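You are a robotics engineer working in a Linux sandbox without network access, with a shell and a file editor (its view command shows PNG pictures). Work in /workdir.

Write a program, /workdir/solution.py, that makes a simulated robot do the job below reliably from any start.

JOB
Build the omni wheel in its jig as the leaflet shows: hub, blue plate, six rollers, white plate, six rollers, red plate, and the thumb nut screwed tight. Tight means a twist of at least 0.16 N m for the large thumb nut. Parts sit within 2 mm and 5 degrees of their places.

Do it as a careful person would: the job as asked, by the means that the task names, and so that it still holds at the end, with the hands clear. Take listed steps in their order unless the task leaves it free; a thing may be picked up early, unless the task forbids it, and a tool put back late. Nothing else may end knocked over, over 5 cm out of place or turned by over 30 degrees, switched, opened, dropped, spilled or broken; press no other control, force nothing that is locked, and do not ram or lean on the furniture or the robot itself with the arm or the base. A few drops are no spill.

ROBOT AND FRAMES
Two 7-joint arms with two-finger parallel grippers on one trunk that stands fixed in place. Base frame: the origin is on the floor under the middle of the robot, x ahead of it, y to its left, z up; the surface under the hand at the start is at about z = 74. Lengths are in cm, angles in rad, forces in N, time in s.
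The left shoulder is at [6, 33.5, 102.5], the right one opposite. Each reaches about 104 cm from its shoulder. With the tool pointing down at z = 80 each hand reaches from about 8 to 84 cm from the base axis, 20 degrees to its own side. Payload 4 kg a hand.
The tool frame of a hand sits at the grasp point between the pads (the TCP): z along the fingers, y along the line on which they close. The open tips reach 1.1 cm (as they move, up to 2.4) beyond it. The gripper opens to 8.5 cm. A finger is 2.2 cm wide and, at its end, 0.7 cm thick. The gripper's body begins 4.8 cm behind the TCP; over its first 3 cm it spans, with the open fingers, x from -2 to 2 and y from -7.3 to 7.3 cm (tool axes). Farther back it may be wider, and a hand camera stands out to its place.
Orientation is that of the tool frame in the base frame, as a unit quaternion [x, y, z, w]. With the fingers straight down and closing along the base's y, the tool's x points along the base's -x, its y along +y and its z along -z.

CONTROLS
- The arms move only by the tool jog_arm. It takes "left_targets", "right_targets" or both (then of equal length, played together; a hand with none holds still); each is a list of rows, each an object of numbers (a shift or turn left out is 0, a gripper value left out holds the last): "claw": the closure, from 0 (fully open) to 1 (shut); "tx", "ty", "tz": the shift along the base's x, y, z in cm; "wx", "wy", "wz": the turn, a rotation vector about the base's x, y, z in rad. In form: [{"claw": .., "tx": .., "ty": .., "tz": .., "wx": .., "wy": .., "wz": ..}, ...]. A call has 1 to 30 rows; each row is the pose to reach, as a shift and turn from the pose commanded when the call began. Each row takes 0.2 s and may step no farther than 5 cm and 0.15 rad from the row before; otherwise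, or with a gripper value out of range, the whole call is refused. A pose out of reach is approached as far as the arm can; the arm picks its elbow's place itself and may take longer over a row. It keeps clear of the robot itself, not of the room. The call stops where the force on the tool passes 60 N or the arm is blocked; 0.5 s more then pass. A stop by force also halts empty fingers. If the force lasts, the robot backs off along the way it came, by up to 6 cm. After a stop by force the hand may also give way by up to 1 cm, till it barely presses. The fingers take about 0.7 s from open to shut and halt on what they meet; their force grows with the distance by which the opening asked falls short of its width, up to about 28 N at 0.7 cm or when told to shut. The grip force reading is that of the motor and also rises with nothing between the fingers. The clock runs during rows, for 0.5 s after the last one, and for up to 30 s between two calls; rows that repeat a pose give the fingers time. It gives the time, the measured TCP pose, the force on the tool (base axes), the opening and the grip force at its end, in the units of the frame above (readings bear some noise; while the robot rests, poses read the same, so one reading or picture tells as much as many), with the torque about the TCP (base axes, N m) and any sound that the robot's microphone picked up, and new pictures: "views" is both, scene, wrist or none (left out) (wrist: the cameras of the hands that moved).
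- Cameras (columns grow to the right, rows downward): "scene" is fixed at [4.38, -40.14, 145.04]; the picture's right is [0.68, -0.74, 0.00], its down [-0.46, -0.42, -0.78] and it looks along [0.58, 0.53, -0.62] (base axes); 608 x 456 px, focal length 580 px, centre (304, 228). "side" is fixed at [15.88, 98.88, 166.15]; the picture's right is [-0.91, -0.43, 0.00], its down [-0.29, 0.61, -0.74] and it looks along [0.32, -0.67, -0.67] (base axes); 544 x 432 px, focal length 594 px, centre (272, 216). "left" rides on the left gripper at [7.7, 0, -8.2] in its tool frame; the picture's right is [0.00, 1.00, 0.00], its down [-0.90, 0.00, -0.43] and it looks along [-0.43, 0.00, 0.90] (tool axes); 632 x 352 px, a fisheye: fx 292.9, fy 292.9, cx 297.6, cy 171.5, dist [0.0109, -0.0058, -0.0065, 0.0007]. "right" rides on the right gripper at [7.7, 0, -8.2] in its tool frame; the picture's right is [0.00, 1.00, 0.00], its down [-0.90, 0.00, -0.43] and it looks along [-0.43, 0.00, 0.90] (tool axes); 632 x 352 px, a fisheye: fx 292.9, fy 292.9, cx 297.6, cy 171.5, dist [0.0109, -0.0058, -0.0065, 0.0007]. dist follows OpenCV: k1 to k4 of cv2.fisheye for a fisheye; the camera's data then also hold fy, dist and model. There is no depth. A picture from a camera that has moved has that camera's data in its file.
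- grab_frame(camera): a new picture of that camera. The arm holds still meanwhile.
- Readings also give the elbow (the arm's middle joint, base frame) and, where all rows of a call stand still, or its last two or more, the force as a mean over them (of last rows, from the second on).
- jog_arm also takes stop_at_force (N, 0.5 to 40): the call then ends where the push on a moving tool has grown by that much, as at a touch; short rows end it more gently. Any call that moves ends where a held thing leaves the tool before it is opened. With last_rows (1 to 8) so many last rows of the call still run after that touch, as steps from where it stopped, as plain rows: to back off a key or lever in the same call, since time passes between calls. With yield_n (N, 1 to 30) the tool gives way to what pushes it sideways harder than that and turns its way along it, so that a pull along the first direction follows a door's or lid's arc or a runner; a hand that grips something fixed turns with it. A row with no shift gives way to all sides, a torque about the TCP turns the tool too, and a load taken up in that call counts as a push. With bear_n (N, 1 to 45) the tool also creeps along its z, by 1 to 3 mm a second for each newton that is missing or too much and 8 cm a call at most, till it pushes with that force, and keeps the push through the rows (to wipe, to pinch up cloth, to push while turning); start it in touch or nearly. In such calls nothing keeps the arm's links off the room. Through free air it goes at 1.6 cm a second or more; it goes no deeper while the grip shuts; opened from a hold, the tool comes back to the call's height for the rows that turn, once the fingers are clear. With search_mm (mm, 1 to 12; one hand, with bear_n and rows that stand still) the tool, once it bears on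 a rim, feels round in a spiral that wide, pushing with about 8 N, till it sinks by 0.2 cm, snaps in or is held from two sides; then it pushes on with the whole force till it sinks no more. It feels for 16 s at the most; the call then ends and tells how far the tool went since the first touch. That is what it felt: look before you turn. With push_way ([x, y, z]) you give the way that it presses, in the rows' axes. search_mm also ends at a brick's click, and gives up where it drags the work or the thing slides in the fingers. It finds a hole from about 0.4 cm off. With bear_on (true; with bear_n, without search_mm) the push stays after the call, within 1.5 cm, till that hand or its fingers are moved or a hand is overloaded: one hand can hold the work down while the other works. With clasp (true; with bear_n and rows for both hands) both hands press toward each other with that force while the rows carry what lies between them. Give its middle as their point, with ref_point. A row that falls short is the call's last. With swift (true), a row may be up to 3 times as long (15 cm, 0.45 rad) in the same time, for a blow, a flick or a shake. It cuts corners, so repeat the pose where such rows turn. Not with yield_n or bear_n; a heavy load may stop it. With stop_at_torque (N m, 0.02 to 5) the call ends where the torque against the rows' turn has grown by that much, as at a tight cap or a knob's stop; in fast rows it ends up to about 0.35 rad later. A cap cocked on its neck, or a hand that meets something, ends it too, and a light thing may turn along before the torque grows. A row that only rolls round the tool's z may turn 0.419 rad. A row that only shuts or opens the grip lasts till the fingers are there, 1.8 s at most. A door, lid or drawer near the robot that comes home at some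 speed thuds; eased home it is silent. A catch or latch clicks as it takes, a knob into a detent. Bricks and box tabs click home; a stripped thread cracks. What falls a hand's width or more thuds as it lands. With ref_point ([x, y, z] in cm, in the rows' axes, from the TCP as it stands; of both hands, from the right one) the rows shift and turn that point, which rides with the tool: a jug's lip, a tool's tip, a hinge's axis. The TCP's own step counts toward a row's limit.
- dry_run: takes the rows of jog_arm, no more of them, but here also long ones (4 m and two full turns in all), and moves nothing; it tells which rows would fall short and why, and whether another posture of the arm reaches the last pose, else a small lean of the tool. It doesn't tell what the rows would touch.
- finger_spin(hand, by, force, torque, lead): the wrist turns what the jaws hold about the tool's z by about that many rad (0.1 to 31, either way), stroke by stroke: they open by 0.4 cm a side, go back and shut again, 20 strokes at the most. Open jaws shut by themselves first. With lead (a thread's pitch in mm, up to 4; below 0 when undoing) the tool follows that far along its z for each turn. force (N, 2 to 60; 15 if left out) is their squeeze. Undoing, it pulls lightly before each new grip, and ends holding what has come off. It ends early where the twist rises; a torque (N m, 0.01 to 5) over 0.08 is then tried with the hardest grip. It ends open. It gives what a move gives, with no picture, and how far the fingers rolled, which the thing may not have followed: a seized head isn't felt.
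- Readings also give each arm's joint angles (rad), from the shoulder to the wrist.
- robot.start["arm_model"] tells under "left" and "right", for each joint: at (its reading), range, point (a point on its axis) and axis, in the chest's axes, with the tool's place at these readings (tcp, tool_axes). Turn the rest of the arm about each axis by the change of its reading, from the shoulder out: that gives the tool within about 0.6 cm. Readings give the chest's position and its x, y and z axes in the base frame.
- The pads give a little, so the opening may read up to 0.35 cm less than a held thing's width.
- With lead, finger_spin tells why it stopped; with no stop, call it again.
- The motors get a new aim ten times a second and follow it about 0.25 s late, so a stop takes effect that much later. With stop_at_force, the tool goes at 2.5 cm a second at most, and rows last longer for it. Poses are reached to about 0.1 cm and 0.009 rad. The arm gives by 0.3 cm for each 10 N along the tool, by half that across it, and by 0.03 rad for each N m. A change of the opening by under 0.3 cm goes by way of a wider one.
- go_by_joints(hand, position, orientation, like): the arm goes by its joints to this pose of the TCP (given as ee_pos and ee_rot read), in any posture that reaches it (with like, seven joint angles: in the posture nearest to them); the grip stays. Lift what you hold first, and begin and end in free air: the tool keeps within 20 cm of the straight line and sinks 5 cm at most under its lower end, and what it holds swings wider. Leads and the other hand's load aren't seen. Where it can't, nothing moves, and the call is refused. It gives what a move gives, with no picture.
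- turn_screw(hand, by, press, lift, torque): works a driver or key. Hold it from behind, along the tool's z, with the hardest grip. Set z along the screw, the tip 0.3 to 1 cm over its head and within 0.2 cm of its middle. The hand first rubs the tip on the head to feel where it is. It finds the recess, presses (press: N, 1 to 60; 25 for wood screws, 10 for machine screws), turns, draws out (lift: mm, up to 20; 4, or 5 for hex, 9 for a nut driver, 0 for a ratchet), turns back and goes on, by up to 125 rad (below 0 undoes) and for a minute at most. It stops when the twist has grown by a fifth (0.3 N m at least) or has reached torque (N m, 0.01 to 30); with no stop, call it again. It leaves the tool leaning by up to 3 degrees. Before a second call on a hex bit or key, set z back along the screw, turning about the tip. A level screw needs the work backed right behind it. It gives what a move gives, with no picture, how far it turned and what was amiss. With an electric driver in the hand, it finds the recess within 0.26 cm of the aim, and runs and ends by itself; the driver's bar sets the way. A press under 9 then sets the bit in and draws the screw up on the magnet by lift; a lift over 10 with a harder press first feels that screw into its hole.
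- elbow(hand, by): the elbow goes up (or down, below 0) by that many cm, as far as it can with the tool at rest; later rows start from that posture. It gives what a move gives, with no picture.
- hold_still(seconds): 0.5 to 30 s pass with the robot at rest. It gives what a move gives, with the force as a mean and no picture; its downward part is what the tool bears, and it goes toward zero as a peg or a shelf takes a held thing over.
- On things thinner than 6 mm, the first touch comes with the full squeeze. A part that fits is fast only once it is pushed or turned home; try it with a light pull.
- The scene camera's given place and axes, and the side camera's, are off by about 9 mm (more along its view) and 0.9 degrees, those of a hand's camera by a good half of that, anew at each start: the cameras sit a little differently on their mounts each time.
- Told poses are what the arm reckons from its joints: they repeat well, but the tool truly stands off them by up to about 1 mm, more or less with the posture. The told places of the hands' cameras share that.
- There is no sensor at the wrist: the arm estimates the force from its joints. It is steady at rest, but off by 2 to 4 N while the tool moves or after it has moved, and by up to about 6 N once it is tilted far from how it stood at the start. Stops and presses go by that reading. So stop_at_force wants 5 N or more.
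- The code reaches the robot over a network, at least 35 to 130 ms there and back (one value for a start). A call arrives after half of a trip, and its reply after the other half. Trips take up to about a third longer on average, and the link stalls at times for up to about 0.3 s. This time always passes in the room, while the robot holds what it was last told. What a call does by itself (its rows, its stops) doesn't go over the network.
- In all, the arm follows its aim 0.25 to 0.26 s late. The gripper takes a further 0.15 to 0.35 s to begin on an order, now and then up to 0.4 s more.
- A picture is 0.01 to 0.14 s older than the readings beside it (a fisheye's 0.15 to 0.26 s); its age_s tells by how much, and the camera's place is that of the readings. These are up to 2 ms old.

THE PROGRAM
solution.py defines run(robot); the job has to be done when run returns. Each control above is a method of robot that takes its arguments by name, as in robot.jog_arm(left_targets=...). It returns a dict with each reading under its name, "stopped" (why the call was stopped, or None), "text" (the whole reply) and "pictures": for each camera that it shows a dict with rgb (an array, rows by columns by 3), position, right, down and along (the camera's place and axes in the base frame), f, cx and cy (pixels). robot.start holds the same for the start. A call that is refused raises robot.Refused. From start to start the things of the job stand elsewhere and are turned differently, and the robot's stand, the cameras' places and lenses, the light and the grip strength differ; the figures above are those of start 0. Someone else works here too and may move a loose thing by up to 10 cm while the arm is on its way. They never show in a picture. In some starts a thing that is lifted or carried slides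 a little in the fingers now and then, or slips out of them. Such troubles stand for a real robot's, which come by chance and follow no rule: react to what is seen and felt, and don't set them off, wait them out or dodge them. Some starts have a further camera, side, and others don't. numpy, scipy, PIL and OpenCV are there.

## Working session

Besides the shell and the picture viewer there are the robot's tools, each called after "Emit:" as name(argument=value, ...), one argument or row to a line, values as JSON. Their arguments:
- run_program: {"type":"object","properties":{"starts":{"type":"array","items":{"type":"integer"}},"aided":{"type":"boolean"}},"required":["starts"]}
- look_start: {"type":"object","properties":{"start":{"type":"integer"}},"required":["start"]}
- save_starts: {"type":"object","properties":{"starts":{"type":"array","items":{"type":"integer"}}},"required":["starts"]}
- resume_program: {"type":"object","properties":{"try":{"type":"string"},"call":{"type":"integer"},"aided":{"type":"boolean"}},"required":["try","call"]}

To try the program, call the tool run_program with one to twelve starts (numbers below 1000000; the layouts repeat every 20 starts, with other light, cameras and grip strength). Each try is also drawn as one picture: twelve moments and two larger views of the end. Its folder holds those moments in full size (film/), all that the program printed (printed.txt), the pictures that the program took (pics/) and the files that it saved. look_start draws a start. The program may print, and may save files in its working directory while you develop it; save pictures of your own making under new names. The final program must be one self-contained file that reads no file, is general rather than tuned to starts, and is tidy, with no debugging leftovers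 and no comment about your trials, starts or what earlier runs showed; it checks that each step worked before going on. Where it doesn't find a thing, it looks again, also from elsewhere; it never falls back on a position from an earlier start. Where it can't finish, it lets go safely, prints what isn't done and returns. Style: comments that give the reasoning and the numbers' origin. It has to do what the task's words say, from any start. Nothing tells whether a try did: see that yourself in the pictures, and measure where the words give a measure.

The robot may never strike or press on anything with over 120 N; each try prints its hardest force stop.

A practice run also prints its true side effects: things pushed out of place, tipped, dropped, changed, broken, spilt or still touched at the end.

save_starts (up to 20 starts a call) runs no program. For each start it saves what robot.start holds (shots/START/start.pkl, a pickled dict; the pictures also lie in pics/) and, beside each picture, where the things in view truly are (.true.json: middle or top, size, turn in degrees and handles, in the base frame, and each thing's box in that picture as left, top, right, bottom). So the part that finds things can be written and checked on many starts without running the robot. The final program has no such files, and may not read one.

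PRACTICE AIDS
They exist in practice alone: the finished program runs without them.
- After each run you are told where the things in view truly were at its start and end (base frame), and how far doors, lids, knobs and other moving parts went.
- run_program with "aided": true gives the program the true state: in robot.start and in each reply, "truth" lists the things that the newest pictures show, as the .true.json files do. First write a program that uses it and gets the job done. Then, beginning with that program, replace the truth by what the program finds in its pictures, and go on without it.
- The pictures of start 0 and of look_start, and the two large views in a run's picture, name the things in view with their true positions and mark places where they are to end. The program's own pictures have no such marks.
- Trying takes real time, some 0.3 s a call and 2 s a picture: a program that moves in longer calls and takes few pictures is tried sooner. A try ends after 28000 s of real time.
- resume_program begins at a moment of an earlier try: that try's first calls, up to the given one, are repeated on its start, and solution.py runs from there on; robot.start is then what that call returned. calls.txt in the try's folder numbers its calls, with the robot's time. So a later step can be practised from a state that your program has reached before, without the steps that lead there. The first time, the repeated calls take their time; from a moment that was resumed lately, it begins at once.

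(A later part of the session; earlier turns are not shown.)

Emit:
run_program(
  starts=[120,121,122,123,124,125,126,127,128,129],
)

```text
start 120: the program ran to its end; ended at 785 s after 372 calls; force stops 0; side effects: none; picture: runs/027_start120/film.png
truly, at the start (base frame, cm): hex hub middle [74.9, 35.9, 77.2], turned -11.0 degrees; lower plate middle [44.9, 26.3, 76.5], turned -83.0 degrees; roller middle [64.3, -25.9, 76.2], turned 157.0 degrees; roller middle [60.0, -24.0, 76.2], turned 157.0 degrees; roller middle [55.8, -22.2, 76.2], turned 157.0 degrees; roller middle [51.6, -20.4, 76.2], turned 157.0 degrees; roller middle [66.6, -20.3, 76.2], turned 157.0 degrees; roller middle [62.4, -18.5, 76.2], turned 157.0 degrees; middle plate middle [43.2, 39.8, 77.2], turned -83.0 degrees; roller middle [58.2, -16.7, 76.2], turned 157.0 degrees; roller middle [54.0, -14.9, 76.2], turned 157.0 degrees; roller middle [69.0, -14.8, 76.2], turned 157.0 degrees; roller middle [64.8, -13.0, 76.2], turned 157.0 degrees; roller middle [60.6, -11.2, 76.2], turned 157.0 degrees; roller middle [56.4, -9.4, 76.2], turned 157.0 degrees; upper plate middle [57.8, 27.8, 76.4], turned -83.0 degrees
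truly, at the end (base frame, cm): hex hub middle [54.5, 5.0, 77.7], turned -30.0 degrees; lower plate middle [54.5, 5.0, 76.3], turned -90.0 degrees; roller middle [50.1, 2.5, 76.5], turned -150.0 degrees; roller middle [59.0, 7.6, 76.5], turned -150.0 degrees; roller middle [59.0, 2.4, 76.5], turned 149.0 degrees; roller middle [50.1, 7.6, 76.5], turned 150.0 degrees; roller middle [54.5, 10.2, 76.5], turned -91.0 degrees; roller middle [54.5, -0.1, 76.5], turned 91.0 degrees; middle plate middle [54.5, 5.0, 78.0], turned -90.0 degrees; roller middle [49.4, 5.0, 78.9], turned 180.0 degrees; roller middle [59.7, 5.0, 78.9], turned 180.0 degrees; roller middle [57.1, 0.6, 78.9], turned 119.0 degrees; roller middle [57.1, 9.5, 78.9], turned -120.0 degrees; roller middle [52.0, 9.5, 78.9], turned 120.0 degrees; roller middle [51.9, 0.5, 78.9], turned 60.0 degrees; upper plate middle [54.5, 5.0, 79.6], turned -90.0 degrees
The wheel is built and its nut is tight.

start 121: the program ran to its end; ended at 747 s after 364 calls; force stops 0; side effects: none; picture: runs/027_start121/film.png
truly, at the start (base frame, cm): hex hub middle [57.5, -0.3, 77.6], turned -144.0 degrees; lower plate middle [53.0, 12.6, 76.5], turned -91.0 degrees; roller middle [68.8, -31.5, 76.2], turned -170.0 degrees; roller middle [64.3, -32.3, 76.2], turned -170.0 degrees; roller middle [59.8, -33.1, 76.2], turned -170.0 degrees; roller middle [55.2, -33.9, 76.2], turned -170.0 degrees; roller middle [67.7, -25.6, 76.2], turned -170.0 degrees; roller middle [63.2, -26.4, 76.2], turned -170.0 degrees; middle plate middle [53.2, 26.2, 77.2], turned -91.0 degrees; roller middle [58.7, -27.2, 76.2], turned -170.0 degrees; roller middle [54.2, -28.0, 76.2], turned -170.0 degrees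; roller middle [66.7, -19.7, 76.2], turned -170.0 degrees; roller middle [62.2, -20.5, 76.2], turned -170.0 degrees; roller middle [57.6, -21.3, 76.2], turned -170.0 degrees; roller middle [53.1, -22.1, 76.2], turned -170.0 degrees; upper plate middle [66.0, 12.5, 76.4], turned -91.0 degrees
truly, at the end (base frame, cm): hex hub middle [54.5, -5.0, 77.7], turned -150.0 degrees; lower plate middle [54.5, -5.0, 76.3], turned -90.0 degrees; roller middle [50.0, -7.6, 76.5], turned -149.0 degrees; roller middle [54.5, 0.1, 76.5], turned -90.0 degrees; roller middle [54.5, -10.1, 76.5], turned -90.0 degrees; roller middle [59.0, -7.6, 76.5], turned 150.0 degrees; roller middle [50.1, -2.5, 76.5], turned 150.0 degrees; middle plate middle [54.5, -5.0, 78.0], turned -90.0 degrees; roller middle [57.1, -0.6, 78.9], turned 60.0 degrees; roller middle [51.9, -9.5, 78.9], turned 60.0 degrees; roller middle [59.7, -5.1, 78.9], turned 180.0 degrees; roller middle [49.4, -5.0, 78.9], turned 179.0 degrees; roller middle [57.1, -9.5, 78.9], turned -61.0 degrees; roller middle [52.0, -0.6, 78.9], turned 120.0 degrees; upper plate middle [54.5, -5.0, 79.6], turned -90.0 degrees; large thumb nut middle [54.5, -5.0, 80.8], turned -79.0 degrees
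The wheel is built and its nut is tight.

start 122: the program ran to its end; ended at 743 s after 355 calls; force stops 0; side effects: none; picture: runs/027_start122/film.png
truly, at the start (base frame, cm): hex hub middle [51.7, 11.2, 77.2], turned 146.0 degrees; lower plate middle [62.8, 17.7, 76.5], turned -90.0 degrees; roller middle [60.3, -29.0, 76.2], turned 145.0 degrees; roller middle [56.6, -26.4, 76.2], turned 145.0 degrees; roller middle [52.8, -23.7, 76.2], turned 145.0 degrees; roller middle [49.1, -21.1, 76.2], turned 145.0 degrees; roller middle [63.8, -24.2, 76.2], turned 145.0 degrees; roller middle [60.1, -21.5, 76.2], turned 145.0 degrees; middle plate middle [62.8, 31.3, 77.2], turned -90.0 degrees; roller middle [56.3, -18.8, 76.2], turned 145.0 degrees; roller middle [52.6, -16.2, 76.2], turned 145.0 degrees; roller middle [67.3, -19.3, 76.2], turned 145.0 degrees; roller middle [63.5, -16.6, 76.2], turned 145.0 degrees; roller middle [59.8, -13.9, 76.2], turned 145.0 degrees; roller middle [56.0, -11.3, 76.2], turned 145.0 degrees; upper plate middle [75.8, 17.7, 76.4], turned -90.0 degrees
truly, at the end (base frame, cm): hex hub middle [64.5, 0.0, 77.7], turned 150.0 degrees; lower plate middle [64.5, 0.0, 76.3], turned -90.0 degrees; roller middle [68.9, -2.6, 76.5], turned -30.0 degrees; roller middle [60.1, 2.6, 76.5], turned 150.0 degrees; roller middle [60.0, -2.5, 76.5], turned 29.0 degrees; roller middle [64.4, -5.1, 76.5], turned 90.0 degrees; roller middle [64.5, 5.1, 76.5], turned 89.0 degrees; roller middle [69.0, 2.6, 76.5], turned -151.0 degrees; middle plate middle [64.5, 0.0, 78.0], turned -90.0 degrees; roller middle [59.4, 0.0, 78.9], turned 180.0 degrees; roller middle [67.1, -4.5, 78.9], turned -60.0 degrees;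 roller middle [62.0, 4.5, 78.9], turned 120.0 degrees; roller middle [62.0, -4.4, 78.9], turned -121.0 degrees; roller middle [69.7, 0.0, 78.9], turned 180.0 degrees; roller middle [67.2, 4.5, 78.9], turned -120.0 degrees; upper plate middle [64.5, 0.0, 79.6], turned -90.0 degrees
The wheel is built and its nut is tight.

start 123: the program ran to its end; ended at 722 s after 319 calls; force stops 0; side effects: none; picture: runs/027_start123/film.png
truly, at the start (base frame, cm): hex hub middle [45.5, -2.2, 77.2], turned -88.0 degrees; lower plate middle [54.5, 8.4, 76.5], turned -90.0 degrees; roller middle [55.5, -35.8, 76.2], turned -156.0 degrees; roller middle [51.3, -37.7, 76.2], turned -156.0 degrees; roller middle [47.1, -39.6, 76.2], turned -156.0 degrees; roller middle [42.8, -41.4, 76.2], turned -156.0 degrees; roller middle [53.0, -30.4, 76.2], turned -156.0 degrees; roller middle [48.8, -32.2, 76.2], turned -156.0 degrees; middle plate middle [54.5, 22.0, 77.2], turned -90.0 degrees; roller middle [44.6, -34.1, 76.2], turned -156.0 degrees; roller middle [40.4, -35.9, 76.2], turned -156.0 degrees; roller middle [50.6, -24.9, 76.2], turned -156.0 degrees; roller middle [46.4, -26.7, 76.2], turned -156.0 degrees; roller middle [42.2, -28.6, 76.2], turned -156.0 degrees; roller middle [38.0, -30.4, 76.2], turned -156.0 degrees; upper plate middle [67.5, 8.3, 76.4], turned -90.0 degrees
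truly, at the end (base frame, cm): hex hub middle [54.5, -10.0, 77.7], turned -90.0 degrees; lower plate middle [54.5, -10.0, 76.3], turned -90.0 degrees; roller middle [50.1, -12.6, 76.5], turned -149.0 degrees; roller middle [59.0, -7.4, 76.5], turned -150.0 degrees; roller middle [54.5, -4.9, 76.5], turned 90.0 degrees; roller middle [54.5, -15.1, 76.5], turned 90.0 degrees; roller middle [59.0, -12.5, 76.5], turned 150.0 degrees; roller middle [50.0, -7.4, 76.5], turned 150.0 degrees; middle plate middle [54.5, -10.0, 78.0], turned -30.0 degrees; roller middle [57.1, -5.5, 78.9], turned -120.0 degrees; roller middle [52.0, -14.5, 78.9], turned -120.0 degrees; roller middle [59.7, -10.0, 78.9], turned -179.0 degrees; roller middle [49.4, -10.1, 78.9], turned -179.0 degrees; roller middle [57.1, -14.4, 78.9], turned -60.0 degrees; roller middle [51.9, -5.6, 78.9], turned 121.0 degrees; upper plate middle [54.5, -10.0, 79.6], turned -90.0 degrees
roller 1: it does not show in its seat
The wheel is built and its nut is tight.

start 124: the program ran to its end; ended at 717 s after 323 calls; force stops 0; side effects: none; picture: runs/027_start124/film.png
truly, at the start (base frame, cm): hex hub middle [32.3, 16.4, 77.2], turned 34.0 degrees; lower plate middle [52.8, 17.7, 76.5], turned -90.0 degrees; roller middle [63.9, -26.3, 76.2], turned -171.0 degrees; roller middle [59.4, -27.1, 76.2], turned -171.0 degrees; roller middle [54.9, -27.8, 76.2], turned -171.0 degrees; roller middle [50.3, -28.6, 76.2], turned -171.0 degrees; roller middle [63.0, -20.4, 76.2], turned -171.0 degrees; roller middle [58.4, -21.2, 76.2], turned -171.0 degrees; middle plate middle [52.8, 31.3, 77.2], turned -90.0 degrees; roller middle [53.9, -21.9, 76.2], turned -171.0 degrees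; roller middle [49.4, -22.6, 76.2], turned -171.0 degrees; roller middle [62.0, -14.5, 76.2], turned -171.0 degrees; roller middle [57.5, -15.2, 76.2], turned -171.0 degrees; roller middle [52.9, -16.0, 76.2], turned -171.0 degrees; roller middle [48.4, -16.7, 76.2], turned -171.0 degrees; upper plate middle [65.8, 17.7, 76.4], turned -90.0 degrees
truly, at the end (base frame, cm): hex hub middle [54.5, 0.0, 77.7], turned 31.0 degrees; lower plate middle [54.5, 0.0, 76.3], turned -90.0 degrees; roller middle [59.0, 2.6, 76.5], turned -150.0 degrees; roller middle [50.1, -2.6, 76.5], turned -150.0 degrees; roller middle [54.5, 5.1, 76.5], turned 90.0 degrees; roller middle [54.6, -5.1, 76.5], turned -89.0 degrees; roller middle [59.1, -2.5, 76.5], turned 150.0 degrees; roller middle [50.1, 2.5, 76.5], turned 150.0 degrees; middle plate middle [54.5, 0.0, 78.0], turned -90.0 degrees; roller middle [57.1, 4.4, 78.9], turned -120.0 degrees; roller middle [59.7, 0.0, 78.9], turned 0.0 degrees; roller middle [49.4, 0.0, 78.9], turned -180.0 degrees; roller middle [52.0, -4.5, 78.9], turned -119.0 degrees; roller middle [57.1, -4.4, 78.9], turned 120.0 degrees; roller middle [52.0, 4.4, 78.9], turned 120.0 degrees; upper plate middle [54.5, 0.0, 79.6], turned -90.0 degrees
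The wheel is built and its nut is tight.

start 125: the program ran to its end; ended at 761 s after 363 calls; force stops 0; side effects: none; picture: runs/027_start125/film.png
truly, at the start (base frame, cm): hex hub middle [70.0, 8.5, 77.2], turned 63.0 degrees; lower plate middle [49.8, 29.4, 76.5], turned -92.0 degrees; roller middle [61.2, -18.0, 76.2], turned -168.0 degrees; roller middle [56.7, -19.0, 76.2], turned -168.0 degrees; roller middle [52.2, -20.0, 76.2], turned -168.0 degrees; roller middle [47.7, -20.9, 76.2], turned -168.0 degrees; roller middle [59.9, -12.1, 76.2], turned -168.0 degrees; roller middle [55.4, -13.1, 76.2], turned -168.0 degrees; middle plate middle [50.2, 43.0, 77.2], turned -92.0 degrees; roller middle [50.9, -14.1, 76.2], turned -168.0 degrees; roller middle [46.4, -15.1, 76.2], turned -168.0 degrees; roller middle [58.6, -6.3, 76.2], turned -168.0 degrees; roller middle [54.1, -7.3, 76.2], turned -168.0 degrees; roller middle [49.6, -8.2, 76.2], turned -168.0 degrees; roller middle [45.1, -9.2, 76.2], turned -168.0 degrees; upper plate middle [62.8, 29.0, 76.4], turned -92.0 degrees
truly, at the end (base frame, cm): hex hub middle [59.5, 10.0, 77.7], turned 30.0 degrees; lower plate middle [59.5, 10.0, 76.3], turned -90.0 degrees; roller middle [55.1, 7.4, 76.5], turned 30.0 degrees; roller middle [59.6, 4.8, 76.5], turned -90.0 degrees; roller middle [64.0, 7.5, 76.5], turned -30.0 degrees; roller middle [55.1, 12.6, 76.5], turned 150.0 degrees; roller middle [64.0, 12.6, 76.5], turned -149.0 degrees; roller middle [59.5, 15.2, 76.5], turned -89.0 degrees; middle plate middle [59.5, 10.0, 78.0], turned -150.0 degrees; roller middle [54.4, 10.0, 78.9], turned -180.0 degrees; roller middle [57.0, 5.6, 78.9], turned -120.0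 degrees; roller middle [62.1, 5.6, 78.9], turned 121.0 degrees; roller middle [57.0, 14.5, 78.9], turned 120.0 degrees; roller middle [62.1, 14.5, 78.9], turned -120.0 degrees; roller middle [64.7, 10.0, 78.9], turned 180.0 degrees; upper plate middle [59.5, 10.0, 79.6], turned -90.0 degrees
The wheel is built and its nut is tight.

start 126: the program ran to its end; ended at 763 s after 355 calls; force stops 0; side effects: none; picture: runs/027_start126/film.png
truly, at the start (base frame, cm): hex hub middle [69.0, 4.4, 77.2], turned 100.0 degrees; lower plate middle [59.0, 18.1, 76.5], turned -91.0 degrees; roller middle [57.9, -28.5, 76.2], turned 179.0 degrees; roller middle [53.3, -28.3, 76.2], turned 179.0 degrees; roller middle [48.7, -28.2, 76.2], turned 179.0 degrees; roller middle [44.1, -28.1, 76.2], turned 179.0 degrees; roller middle [58.0, -22.5, 76.2], turned 179.0 degrees; roller middle [53.4, -22.3, 76.2], turned 179.0 degrees; middle plate middle [59.3, 31.7, 77.2], turned -91.0 degrees; roller middle [48.8, -22.2, 76.2], turned 179.0 degrees; roller middle [44.2, -22.1, 76.2], turned 179.0 degrees; roller middle [58.2, -16.5, 76.2], turned 179.0 degrees; roller middle [53.6, -16.3, 76.2], turned 179.0 degrees; roller middle [49.0, -16.2, 76.2], turned 179.0 degrees; roller middle [44.4, -16.1, 76.2], turned 179.0 degrees; upper plate middle [72.0, 17.8, 76.4], turned -91.0 degrees
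truly, at the end (base frame, cm): hex hub middle [59.5, 0.0, 77.7], turned 90.0 degrees; lower plate middle [59.5, 0.0, 76.3], turned -90.0 degrees; roller middle [55.1, -2.6, 76.5], turned -150.0 degrees; roller middle [64.0, 2.5, 76.5], turned 30.0 degrees; roller middle [64.0, -2.5, 76.5], turned 150.0 degrees; roller middle [55.1, 2.5, 76.5], turned 150.0 degrees; roller middle [59.5, 5.1, 76.5], turned -90.0 degrees; roller middle [59.5, -5.1, 76.5], turned -90.0 degrees; middle plate middle [59.5, 0.0, 78.0], turned -90.0 degrees; roller middle [64.7, 0.0, 78.9], turned -179.0 degrees; roller middle [54.4, 0.0, 78.9], turned 180.0 degrees; roller middle [62.1, 4.4, 78.9], turned 60.0 degrees; roller middle [57.0, -4.4, 78.9], turned -120.0 degrees; roller middle [62.1, -4.5, 78.9], turned 120.0 degrees; roller middle [57.0, 4.4, 78.9], turned 120.0 degrees; upper plate middle [59.5, 0.0, 79.6], turned -90.0 degrees
red plate: it slipped out of the fingers
The wheel is built and its nut is tight.

start 127: the program ran to its end; ended at 807 s after 374 calls; force stops 0; side effects: none; picture: runs/027_start127/film.png
truly, at the start (base frame, cm): hex hub middle [73.3, 46.8, 77.2], turned -26.0 degrees; lower plate middle [48.7, 25.1, 76.5], turned -73.0 degrees; roller middle [53.9, -23.2, 76.2], turned 156.0 degrees; roller middle [49.7, -21.4, 76.2], turned 156.0 degrees; roller middle [45.5, -19.5, 76.2], turned 156.0 degrees; roller middle [41.3, -17.6, 76.2], turned 156.0 degrees; roller middle [56.3, -17.7, 76.2], turned 156.0 degrees; roller middle [52.1, -15.9, 76.2], turned 156.0 degrees; middle plate middle [44.8, 38.2, 77.2], turned -73.0 degrees; roller middle [47.9, -14.0, 76.2], turned 156.0 degrees; roller middle [43.7, -12.2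, 76.2], turned 156.0 degrees; roller middle [58.8, -12.3, 76.2], turned 156.0 degrees; roller middle [54.6, -10.4, 76.2], turned 156.0 degrees; roller middle [50.4, -8.5, 76.2], turned 156.0 degrees; roller middle [46.1, -6.7, 76.2], turned 156.0 degrees; upper plate middle [61.2, 28.9, 76.4], turned -73.0 degrees
truly, at the end (base frame, cm): hex hub middle [59.5, 5.0, 77.7], turned -90.0 degrees; lower plate middle [59.5, 5.0, 76.3], turned -90.0 degrees; roller middle [64.0, 2.5, 76.5], turned 150.0 degrees; roller middle [55.0, 7.6, 76.5], turned 150.0 degrees; roller middle [55.0, 2.5, 76.5], turned -150.0 degrees; roller middle [63.9, 7.6, 76.5], turned -151.0 degrees; roller middle [59.5, -0.2, 76.5], turned 90.0 degrees; roller middle [59.5, 10.2, 76.5], turned -90.0 degrees; middle plate middle [59.5, 5.0, 78.0], turned -90.0 degrees; roller middle [54.3, 5.0, 78.9], turned 0.0 degrees; roller middle [64.6, 5.0, 78.9], turned 180.0 degrees; roller middle [62.1, 0.6, 78.9], turned -60.0 degrees; roller middle [56.9, 9.5, 78.9], turned 120.0 degrees; roller middle [62.0, 9.5, 78.9], turned -119.0 degrees; roller middle [56.9, 0.5, 78.9], turned -121.0 degrees; upper plate middle [59.5, 5.0, 79.6], turned -90.0 degrees
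white plate: it slipped out of the fingers
red plate: it is not where it was
thumb nut: it is not where it was
The wheel is built and its nut is tight.

start 128: the program ran to its end; ended at 749 s after 344 calls; force stops 0; side effects: none; picture: runs/027_start128/film.png
truly, at the start (base frame, cm): hex hub middle [80.9, 24.6, 77.2], turned -71.0 degrees; lower plate middle [41.0, 11.2, 76.5], turned -86.0 degrees; roller middle [66.2, -33.4, 76.2], turned -164.0 degrees; roller middle [61.8, -34.6, 76.2], turned -164.0 degrees; roller middle [57.3, -35.9, 76.2], turned -164.0 degrees; roller middle [52.9, -37.1, 76.2], turned -164.0 degrees; roller middle [64.6, -27.6, 76.2], turned -164.0 degrees; roller middle [60.1, -28.9, 76.2], turned -164.0 degrees; middle plate middle [40.1, 24.7, 77.2], turned -86.0 degrees; roller middle [55.7, -30.1, 76.2], turned -164.0 degrees; roller middle [51.3, -31.3, 76.2], turned -164.0 degrees; roller middle [63.0, -21.8, 76.2], turned -164.0 degrees; roller middle [58.5, -23.1, 76.2], turned -164.0 degrees; roller middle [54.1, -24.3, 76.2], turned -164.0 degrees; roller middle [49.7, -25.6, 76.2], turned -164.0 degrees; upper plate middle [54.0, 12.0, 76.4], turned -86.0 degrees
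truly, at the end (base frame, cm): hex hub middle [54.5, -5.0, 77.7], turned -89.0 degrees; lower plate middle [54.5, -5.0, 76.3], turned -90.0 degrees; roller middle [59.0, -2.4, 76.5], turned -150.0 degrees; roller middle [50.1, -7.6, 76.5], turned -150.0 degrees; roller middle [54.5, 0.2, 76.5], turned -90.0 degrees; roller middle [54.6, -10.1, 76.5], turned 90.0 degrees; roller middle [59.0, -7.5, 76.5], turned 150.0 degrees; roller middle [50.1, -2.4, 76.5], turned -30.0 degrees; middle plate middle [54.5, -5.0, 78.0], turned -89.0 degrees; roller middle [57.1, -0.5, 78.9], turned 60.0 degrees; roller middle [52.0, -9.4, 78.9], turned -119.0 degrees; roller middle [59.7, -5.0, 78.9], turned -180.0 degrees; roller middle [49.4, -5.0, 78.9], turned -180.0 degrees; roller middle [57.2, -9.4, 78.9], turned -59.0 degrees; roller middle [51.9, -0.6, 78.9], turned -59.0 degrees; upper plate middle [54.5, -5.0, 79.6], turned -90.0 degrees
The wheel is built and its nut is tight.

start 129: the program ran to its end; ended at 721 s after 345 calls; force stops 0; side effects: none; picture: runs/027_start129/film.png
truly, at the start (base frame, cm): hex hub middle [69.9, 7.8, 77.2], turned 58.0 degrees; lower plate middle [52.2, 22.7, 76.5], turned -91.0 degrees; roller middle [63.2, -21.6, 76.2], turned -167.0 degrees; roller middle [58.7, -22.7, 76.2], turned -167.0 degrees; roller middle [54.3, -23.7, 76.2], turned -167.0 degrees; roller middle [49.8, -24.7, 76.2], turned -167.0 degrees; roller middle [61.9, -15.8, 76.2], turned -167.0 degrees; roller middle [57.4, -16.8, 76.2], turned -167.0 degrees; middle plate middle [52.4, 36.3, 77.2], turned -91.0 degrees; roller middle [52.9, -17.8, 76.2], turned -167.0 degrees; roller middle [48.4, -18.9, 76.2], turned -167.0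 degrees; roller middle [60.5, -9.9, 76.2], turned -167.0 degrees; roller middle [56.1, -11.0, 76.2], turned -167.0 degrees; roller middle [51.6, -12.0, 76.2], turned -167.0 degrees; roller middle [47.1, -13.0, 76.2], turned -167.0 degrees; upper plate middle [65.2, 22.6, 76.4], turned -91.0 degrees
truly, at the end (base frame, cm): hex hub middle [59.5, 5.0, 77.7], turned 31.0 degrees; lower plate middle [59.5, 5.0, 76.3], turned -89.0 degrees; roller middle [63.9, 7.7, 76.5], turned 31.0 degrees; roller middle [55.1, 2.4, 76.5], turned 31.0 degrees; roller middle [59.4, 10.2, 76.5], turned -89.0 degrees; roller middle [59.6, -0.1, 76.5], turned -89.0 degrees; roller middle [64.0, 2.5, 76.5], turned -29.0 degrees; roller middle [55.1, 7.5, 76.5], turned 151.0 degrees; middle plate middle [59.5, 5.0, 78.0], turned -89.0 degrees; roller middle [62.0, 9.5, 78.9], turned -120.0 degrees; roller middle [64.6, 5.1, 78.9], turned -179.0 degrees; roller middle [54.4, 4.9, 78.9], turned -179.0 degrees; roller middle [57.0, 0.5, 78.9], turned 61.0 degrees; roller middle [62.1, 0.6, 78.9], turned 121.0 degrees; roller middle [56.9, 9.4, 78.9], turned 121.0 degrees; upper plate middle [59.5, 5.0, 79.6], turned -89.0 degrees
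The wheel is built and its nut is tight.
```

```bash
cd /workdir && cat my/ends.py my/seq.py && python my/ends.py 027 && ls runs/027_start121 runs/027_start121/film && ls runs/027_start121/pics | wc -l
```

```text
import sys,glob,cv2,numpy as np
run=sys.argv[1]
tiles=[]
for d in sorted(glob.glob(f'/workdir/runs/{run}_start*')):
    p=sorted(glob.glob(d+'/pics/*.png'))[-1]
    im=cv2.imread(p)[20:330,140:460].copy()
    cv2.putText(im,d.split('start')[-1],(4,18),0,0.6,(0,255,255),2)
    tiles.append(im)
while len(tiles)%5: tiles.append(tiles[0]*0)
cv2.imwrite('/workdir/my/a.png',np.vstack([np.hstack(tiles[i:i+5]) for i in range(0,len(tiles),5)]))
import sys,glob,cv2,numpy as np,os
d,a,b=sys.argv[1],int(sys.argv[2]),int(sys.argv[3])
tiles=[]
for p in sorted(glob.glob(f'/workdir/runs/{d}/pics/*.png')):
    n=int(os.path.basename(p)[:3])
    if a<=n<=b:
        im=cv2.imread(p)[10:340,100:500].copy()
        cv2.putText(im,os.path.basename(p)[:-4],(4,18),0,0.6,(0,255,255),2)
        tiles.append(im)
while len(tiles)%4: tiles.append(tiles[0]*0)
cv2.imwrite(f'/workdir/my/{sys.argv[4]}.png',np.vstack([np.hstack(tiles[i:i+4]) for i in range(0,len(tiles),4)]))
runs/027_start121:
calls.txt
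film
film.png
pics
printed.txt
solution.py

runs/027_start121/film:
00_0s.png
01_35s.png
02_79s.png
03_104s.png
04_130s.png
05_162s.png
06_219s.png
07_275s.png
08_342s.png
09_425s.png
10_563s.png
11_747s.png
146
```

View /workdir/runs/027_start121/film.png

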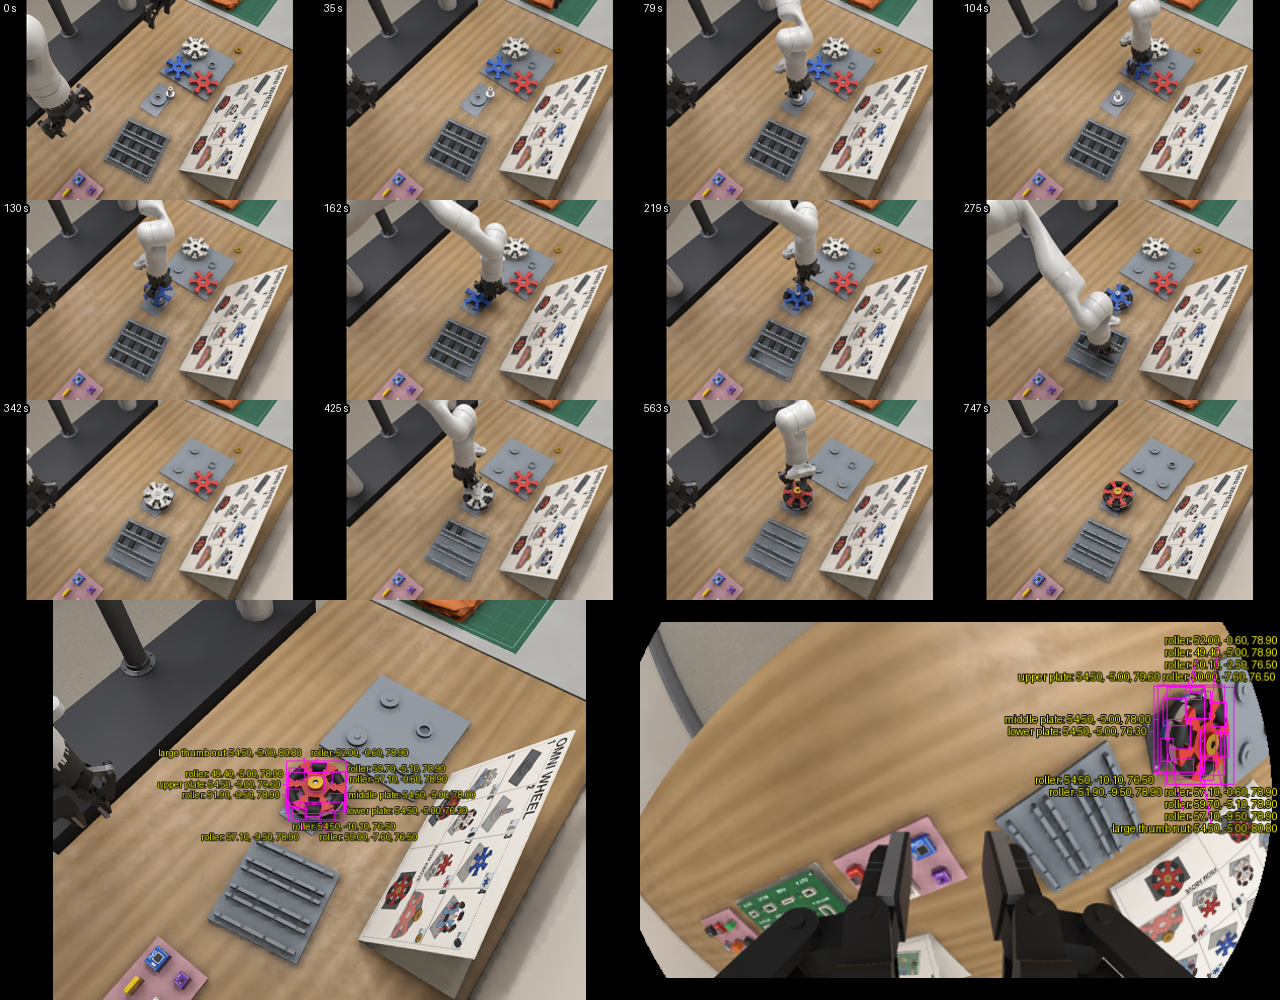

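View /workdir/my/a.png

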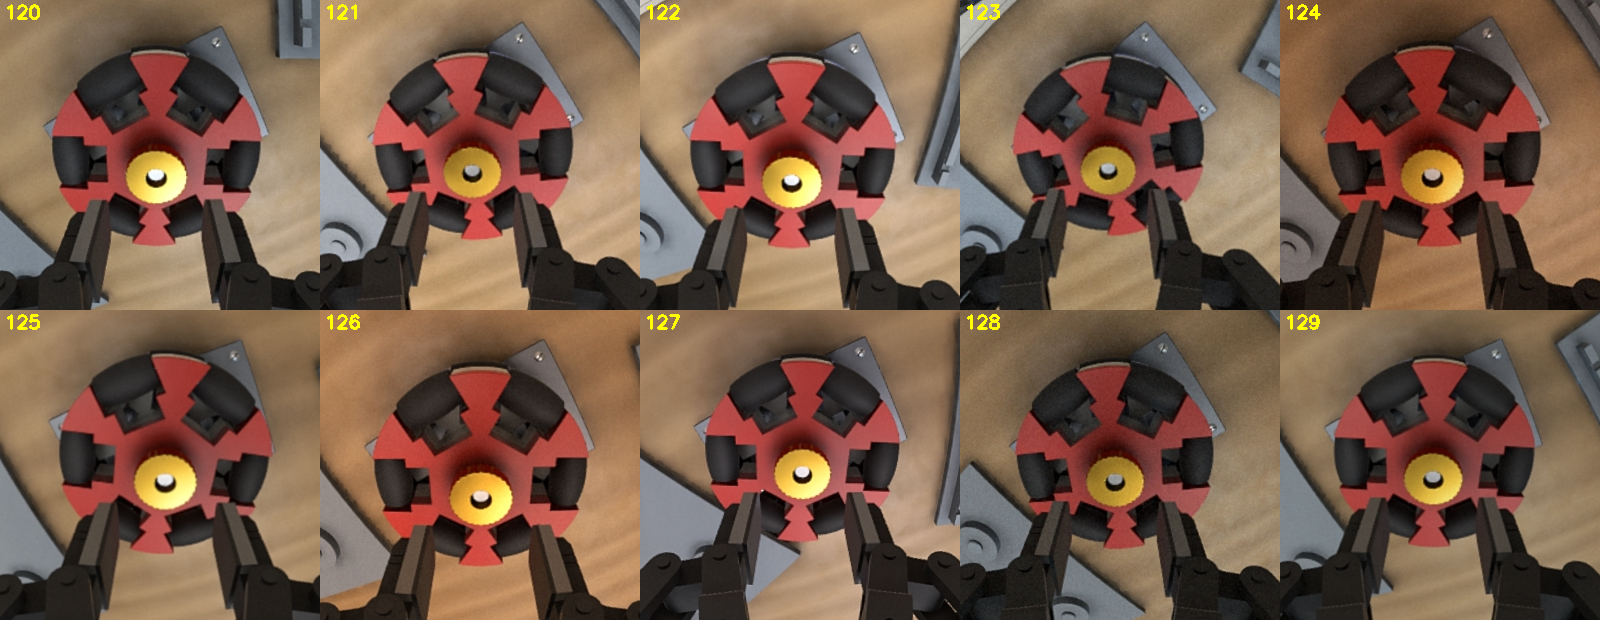

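```bash
cd /workdir && ls runs/027_start121/pics/*.png | xargs -n1 basename | tr '\n' ' '
```

```text
000_left.png 000_right.png 000_scene.png 000_side.png 005_right.png 008_right.png 010_right.png 014_left.png 017_left.png 019_left.png 022_left.png 025_left.png 027_left.png 032_left.png 046_left.png 048_left.png 050_left.png 082_left.png 100_left.png 104_right.png 109_right.png 124_right.png 126_right.png 131_right.png 136_right.png 139_right.png 145_right.png 155_right.png 157_right.png 162_right.png 168_right.png 171_right.png 175_right.png 185_right.png 187_right.png 192_right.png 203_right.png 206_left.png 208_left.png 219_left.png 236_left.png 240_right.png 244_right.png 254_right.png 256_right.png 260_right.png 266_right.png 268_right.png 272_right.png 285_right.png 287_right.png 292_right.png 306_right.png 308_right.png 313_right.png 326_right.png 328_right.png 333_right.png 344_right.png 348_left.png 350_left.png 358_left.png 364_left.png 367_left.png 369_left.png 374_left.png 380_left.png 387_left.png 392_left.png 397_left.png 401_left.png 403_left.png 409_left.png 
```

```bash
cd /workdir && python my/seq.py 027_start121 185 244 a
```

```text
(no output)
```

View /workdir/my/a.png

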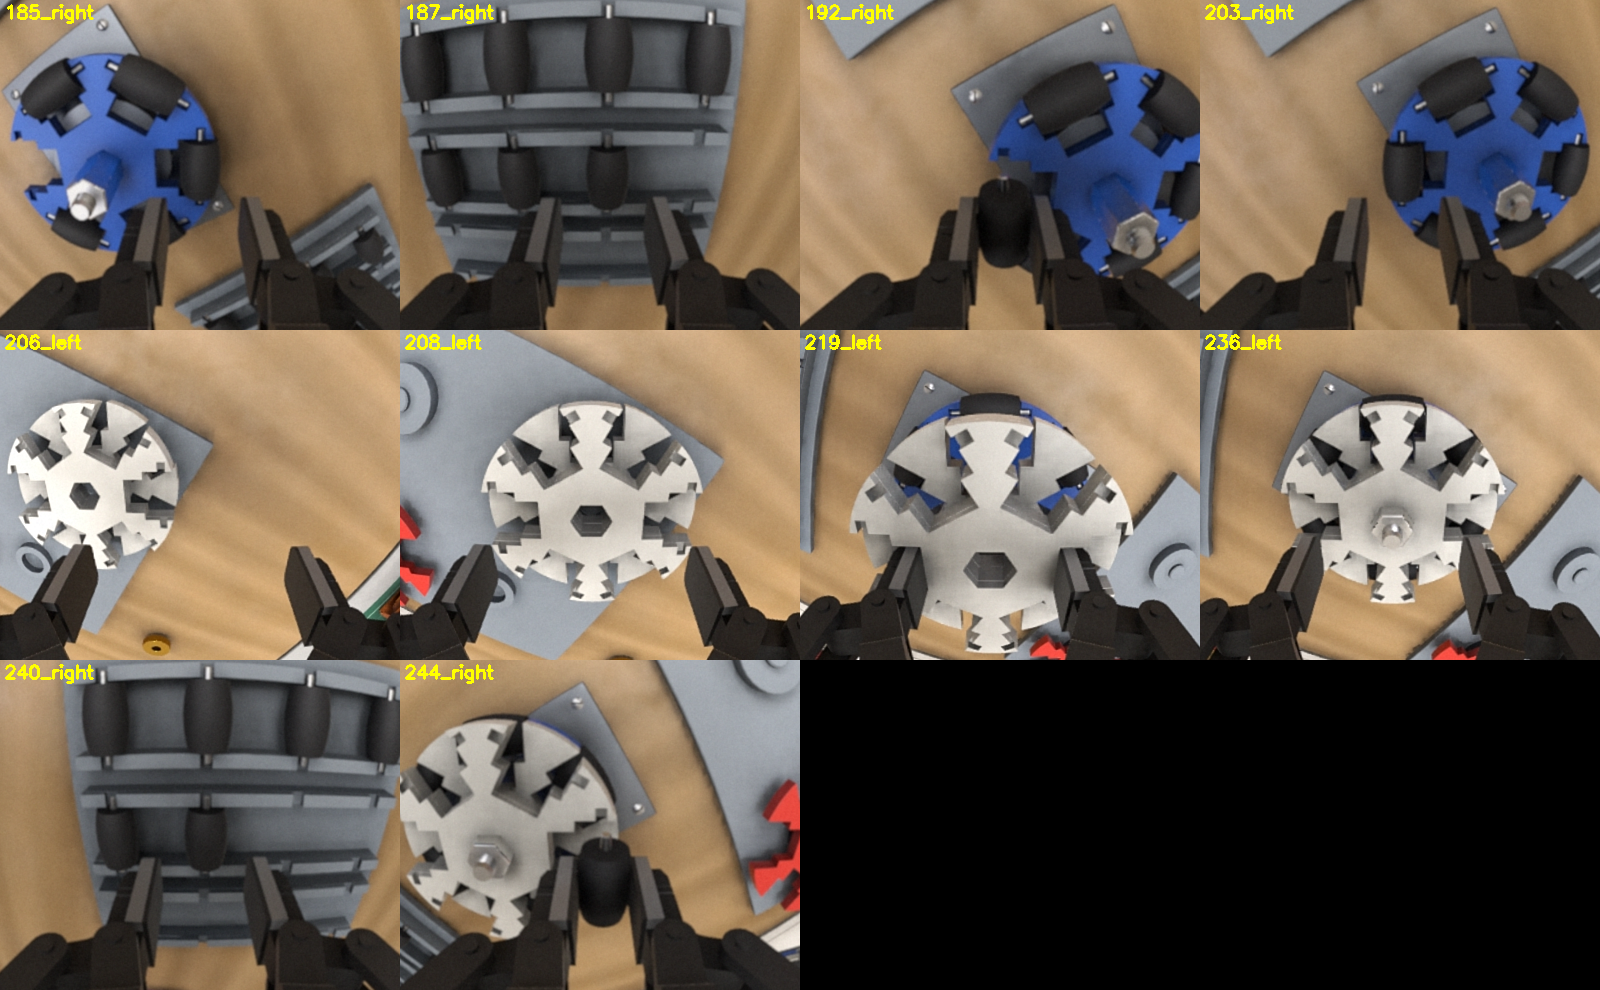

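```bash
cd /workdir && cp solution.py final_candidate_2.py && cp -r src src_027 && md5sum solution.py runs/027_start120/solution.py
```

```text
86621c1a9e2a84d1d80a39358d578924  solution.py
86621c1a9e2a84d1d80a39358d578924  runs/027_start120/solution.py
```

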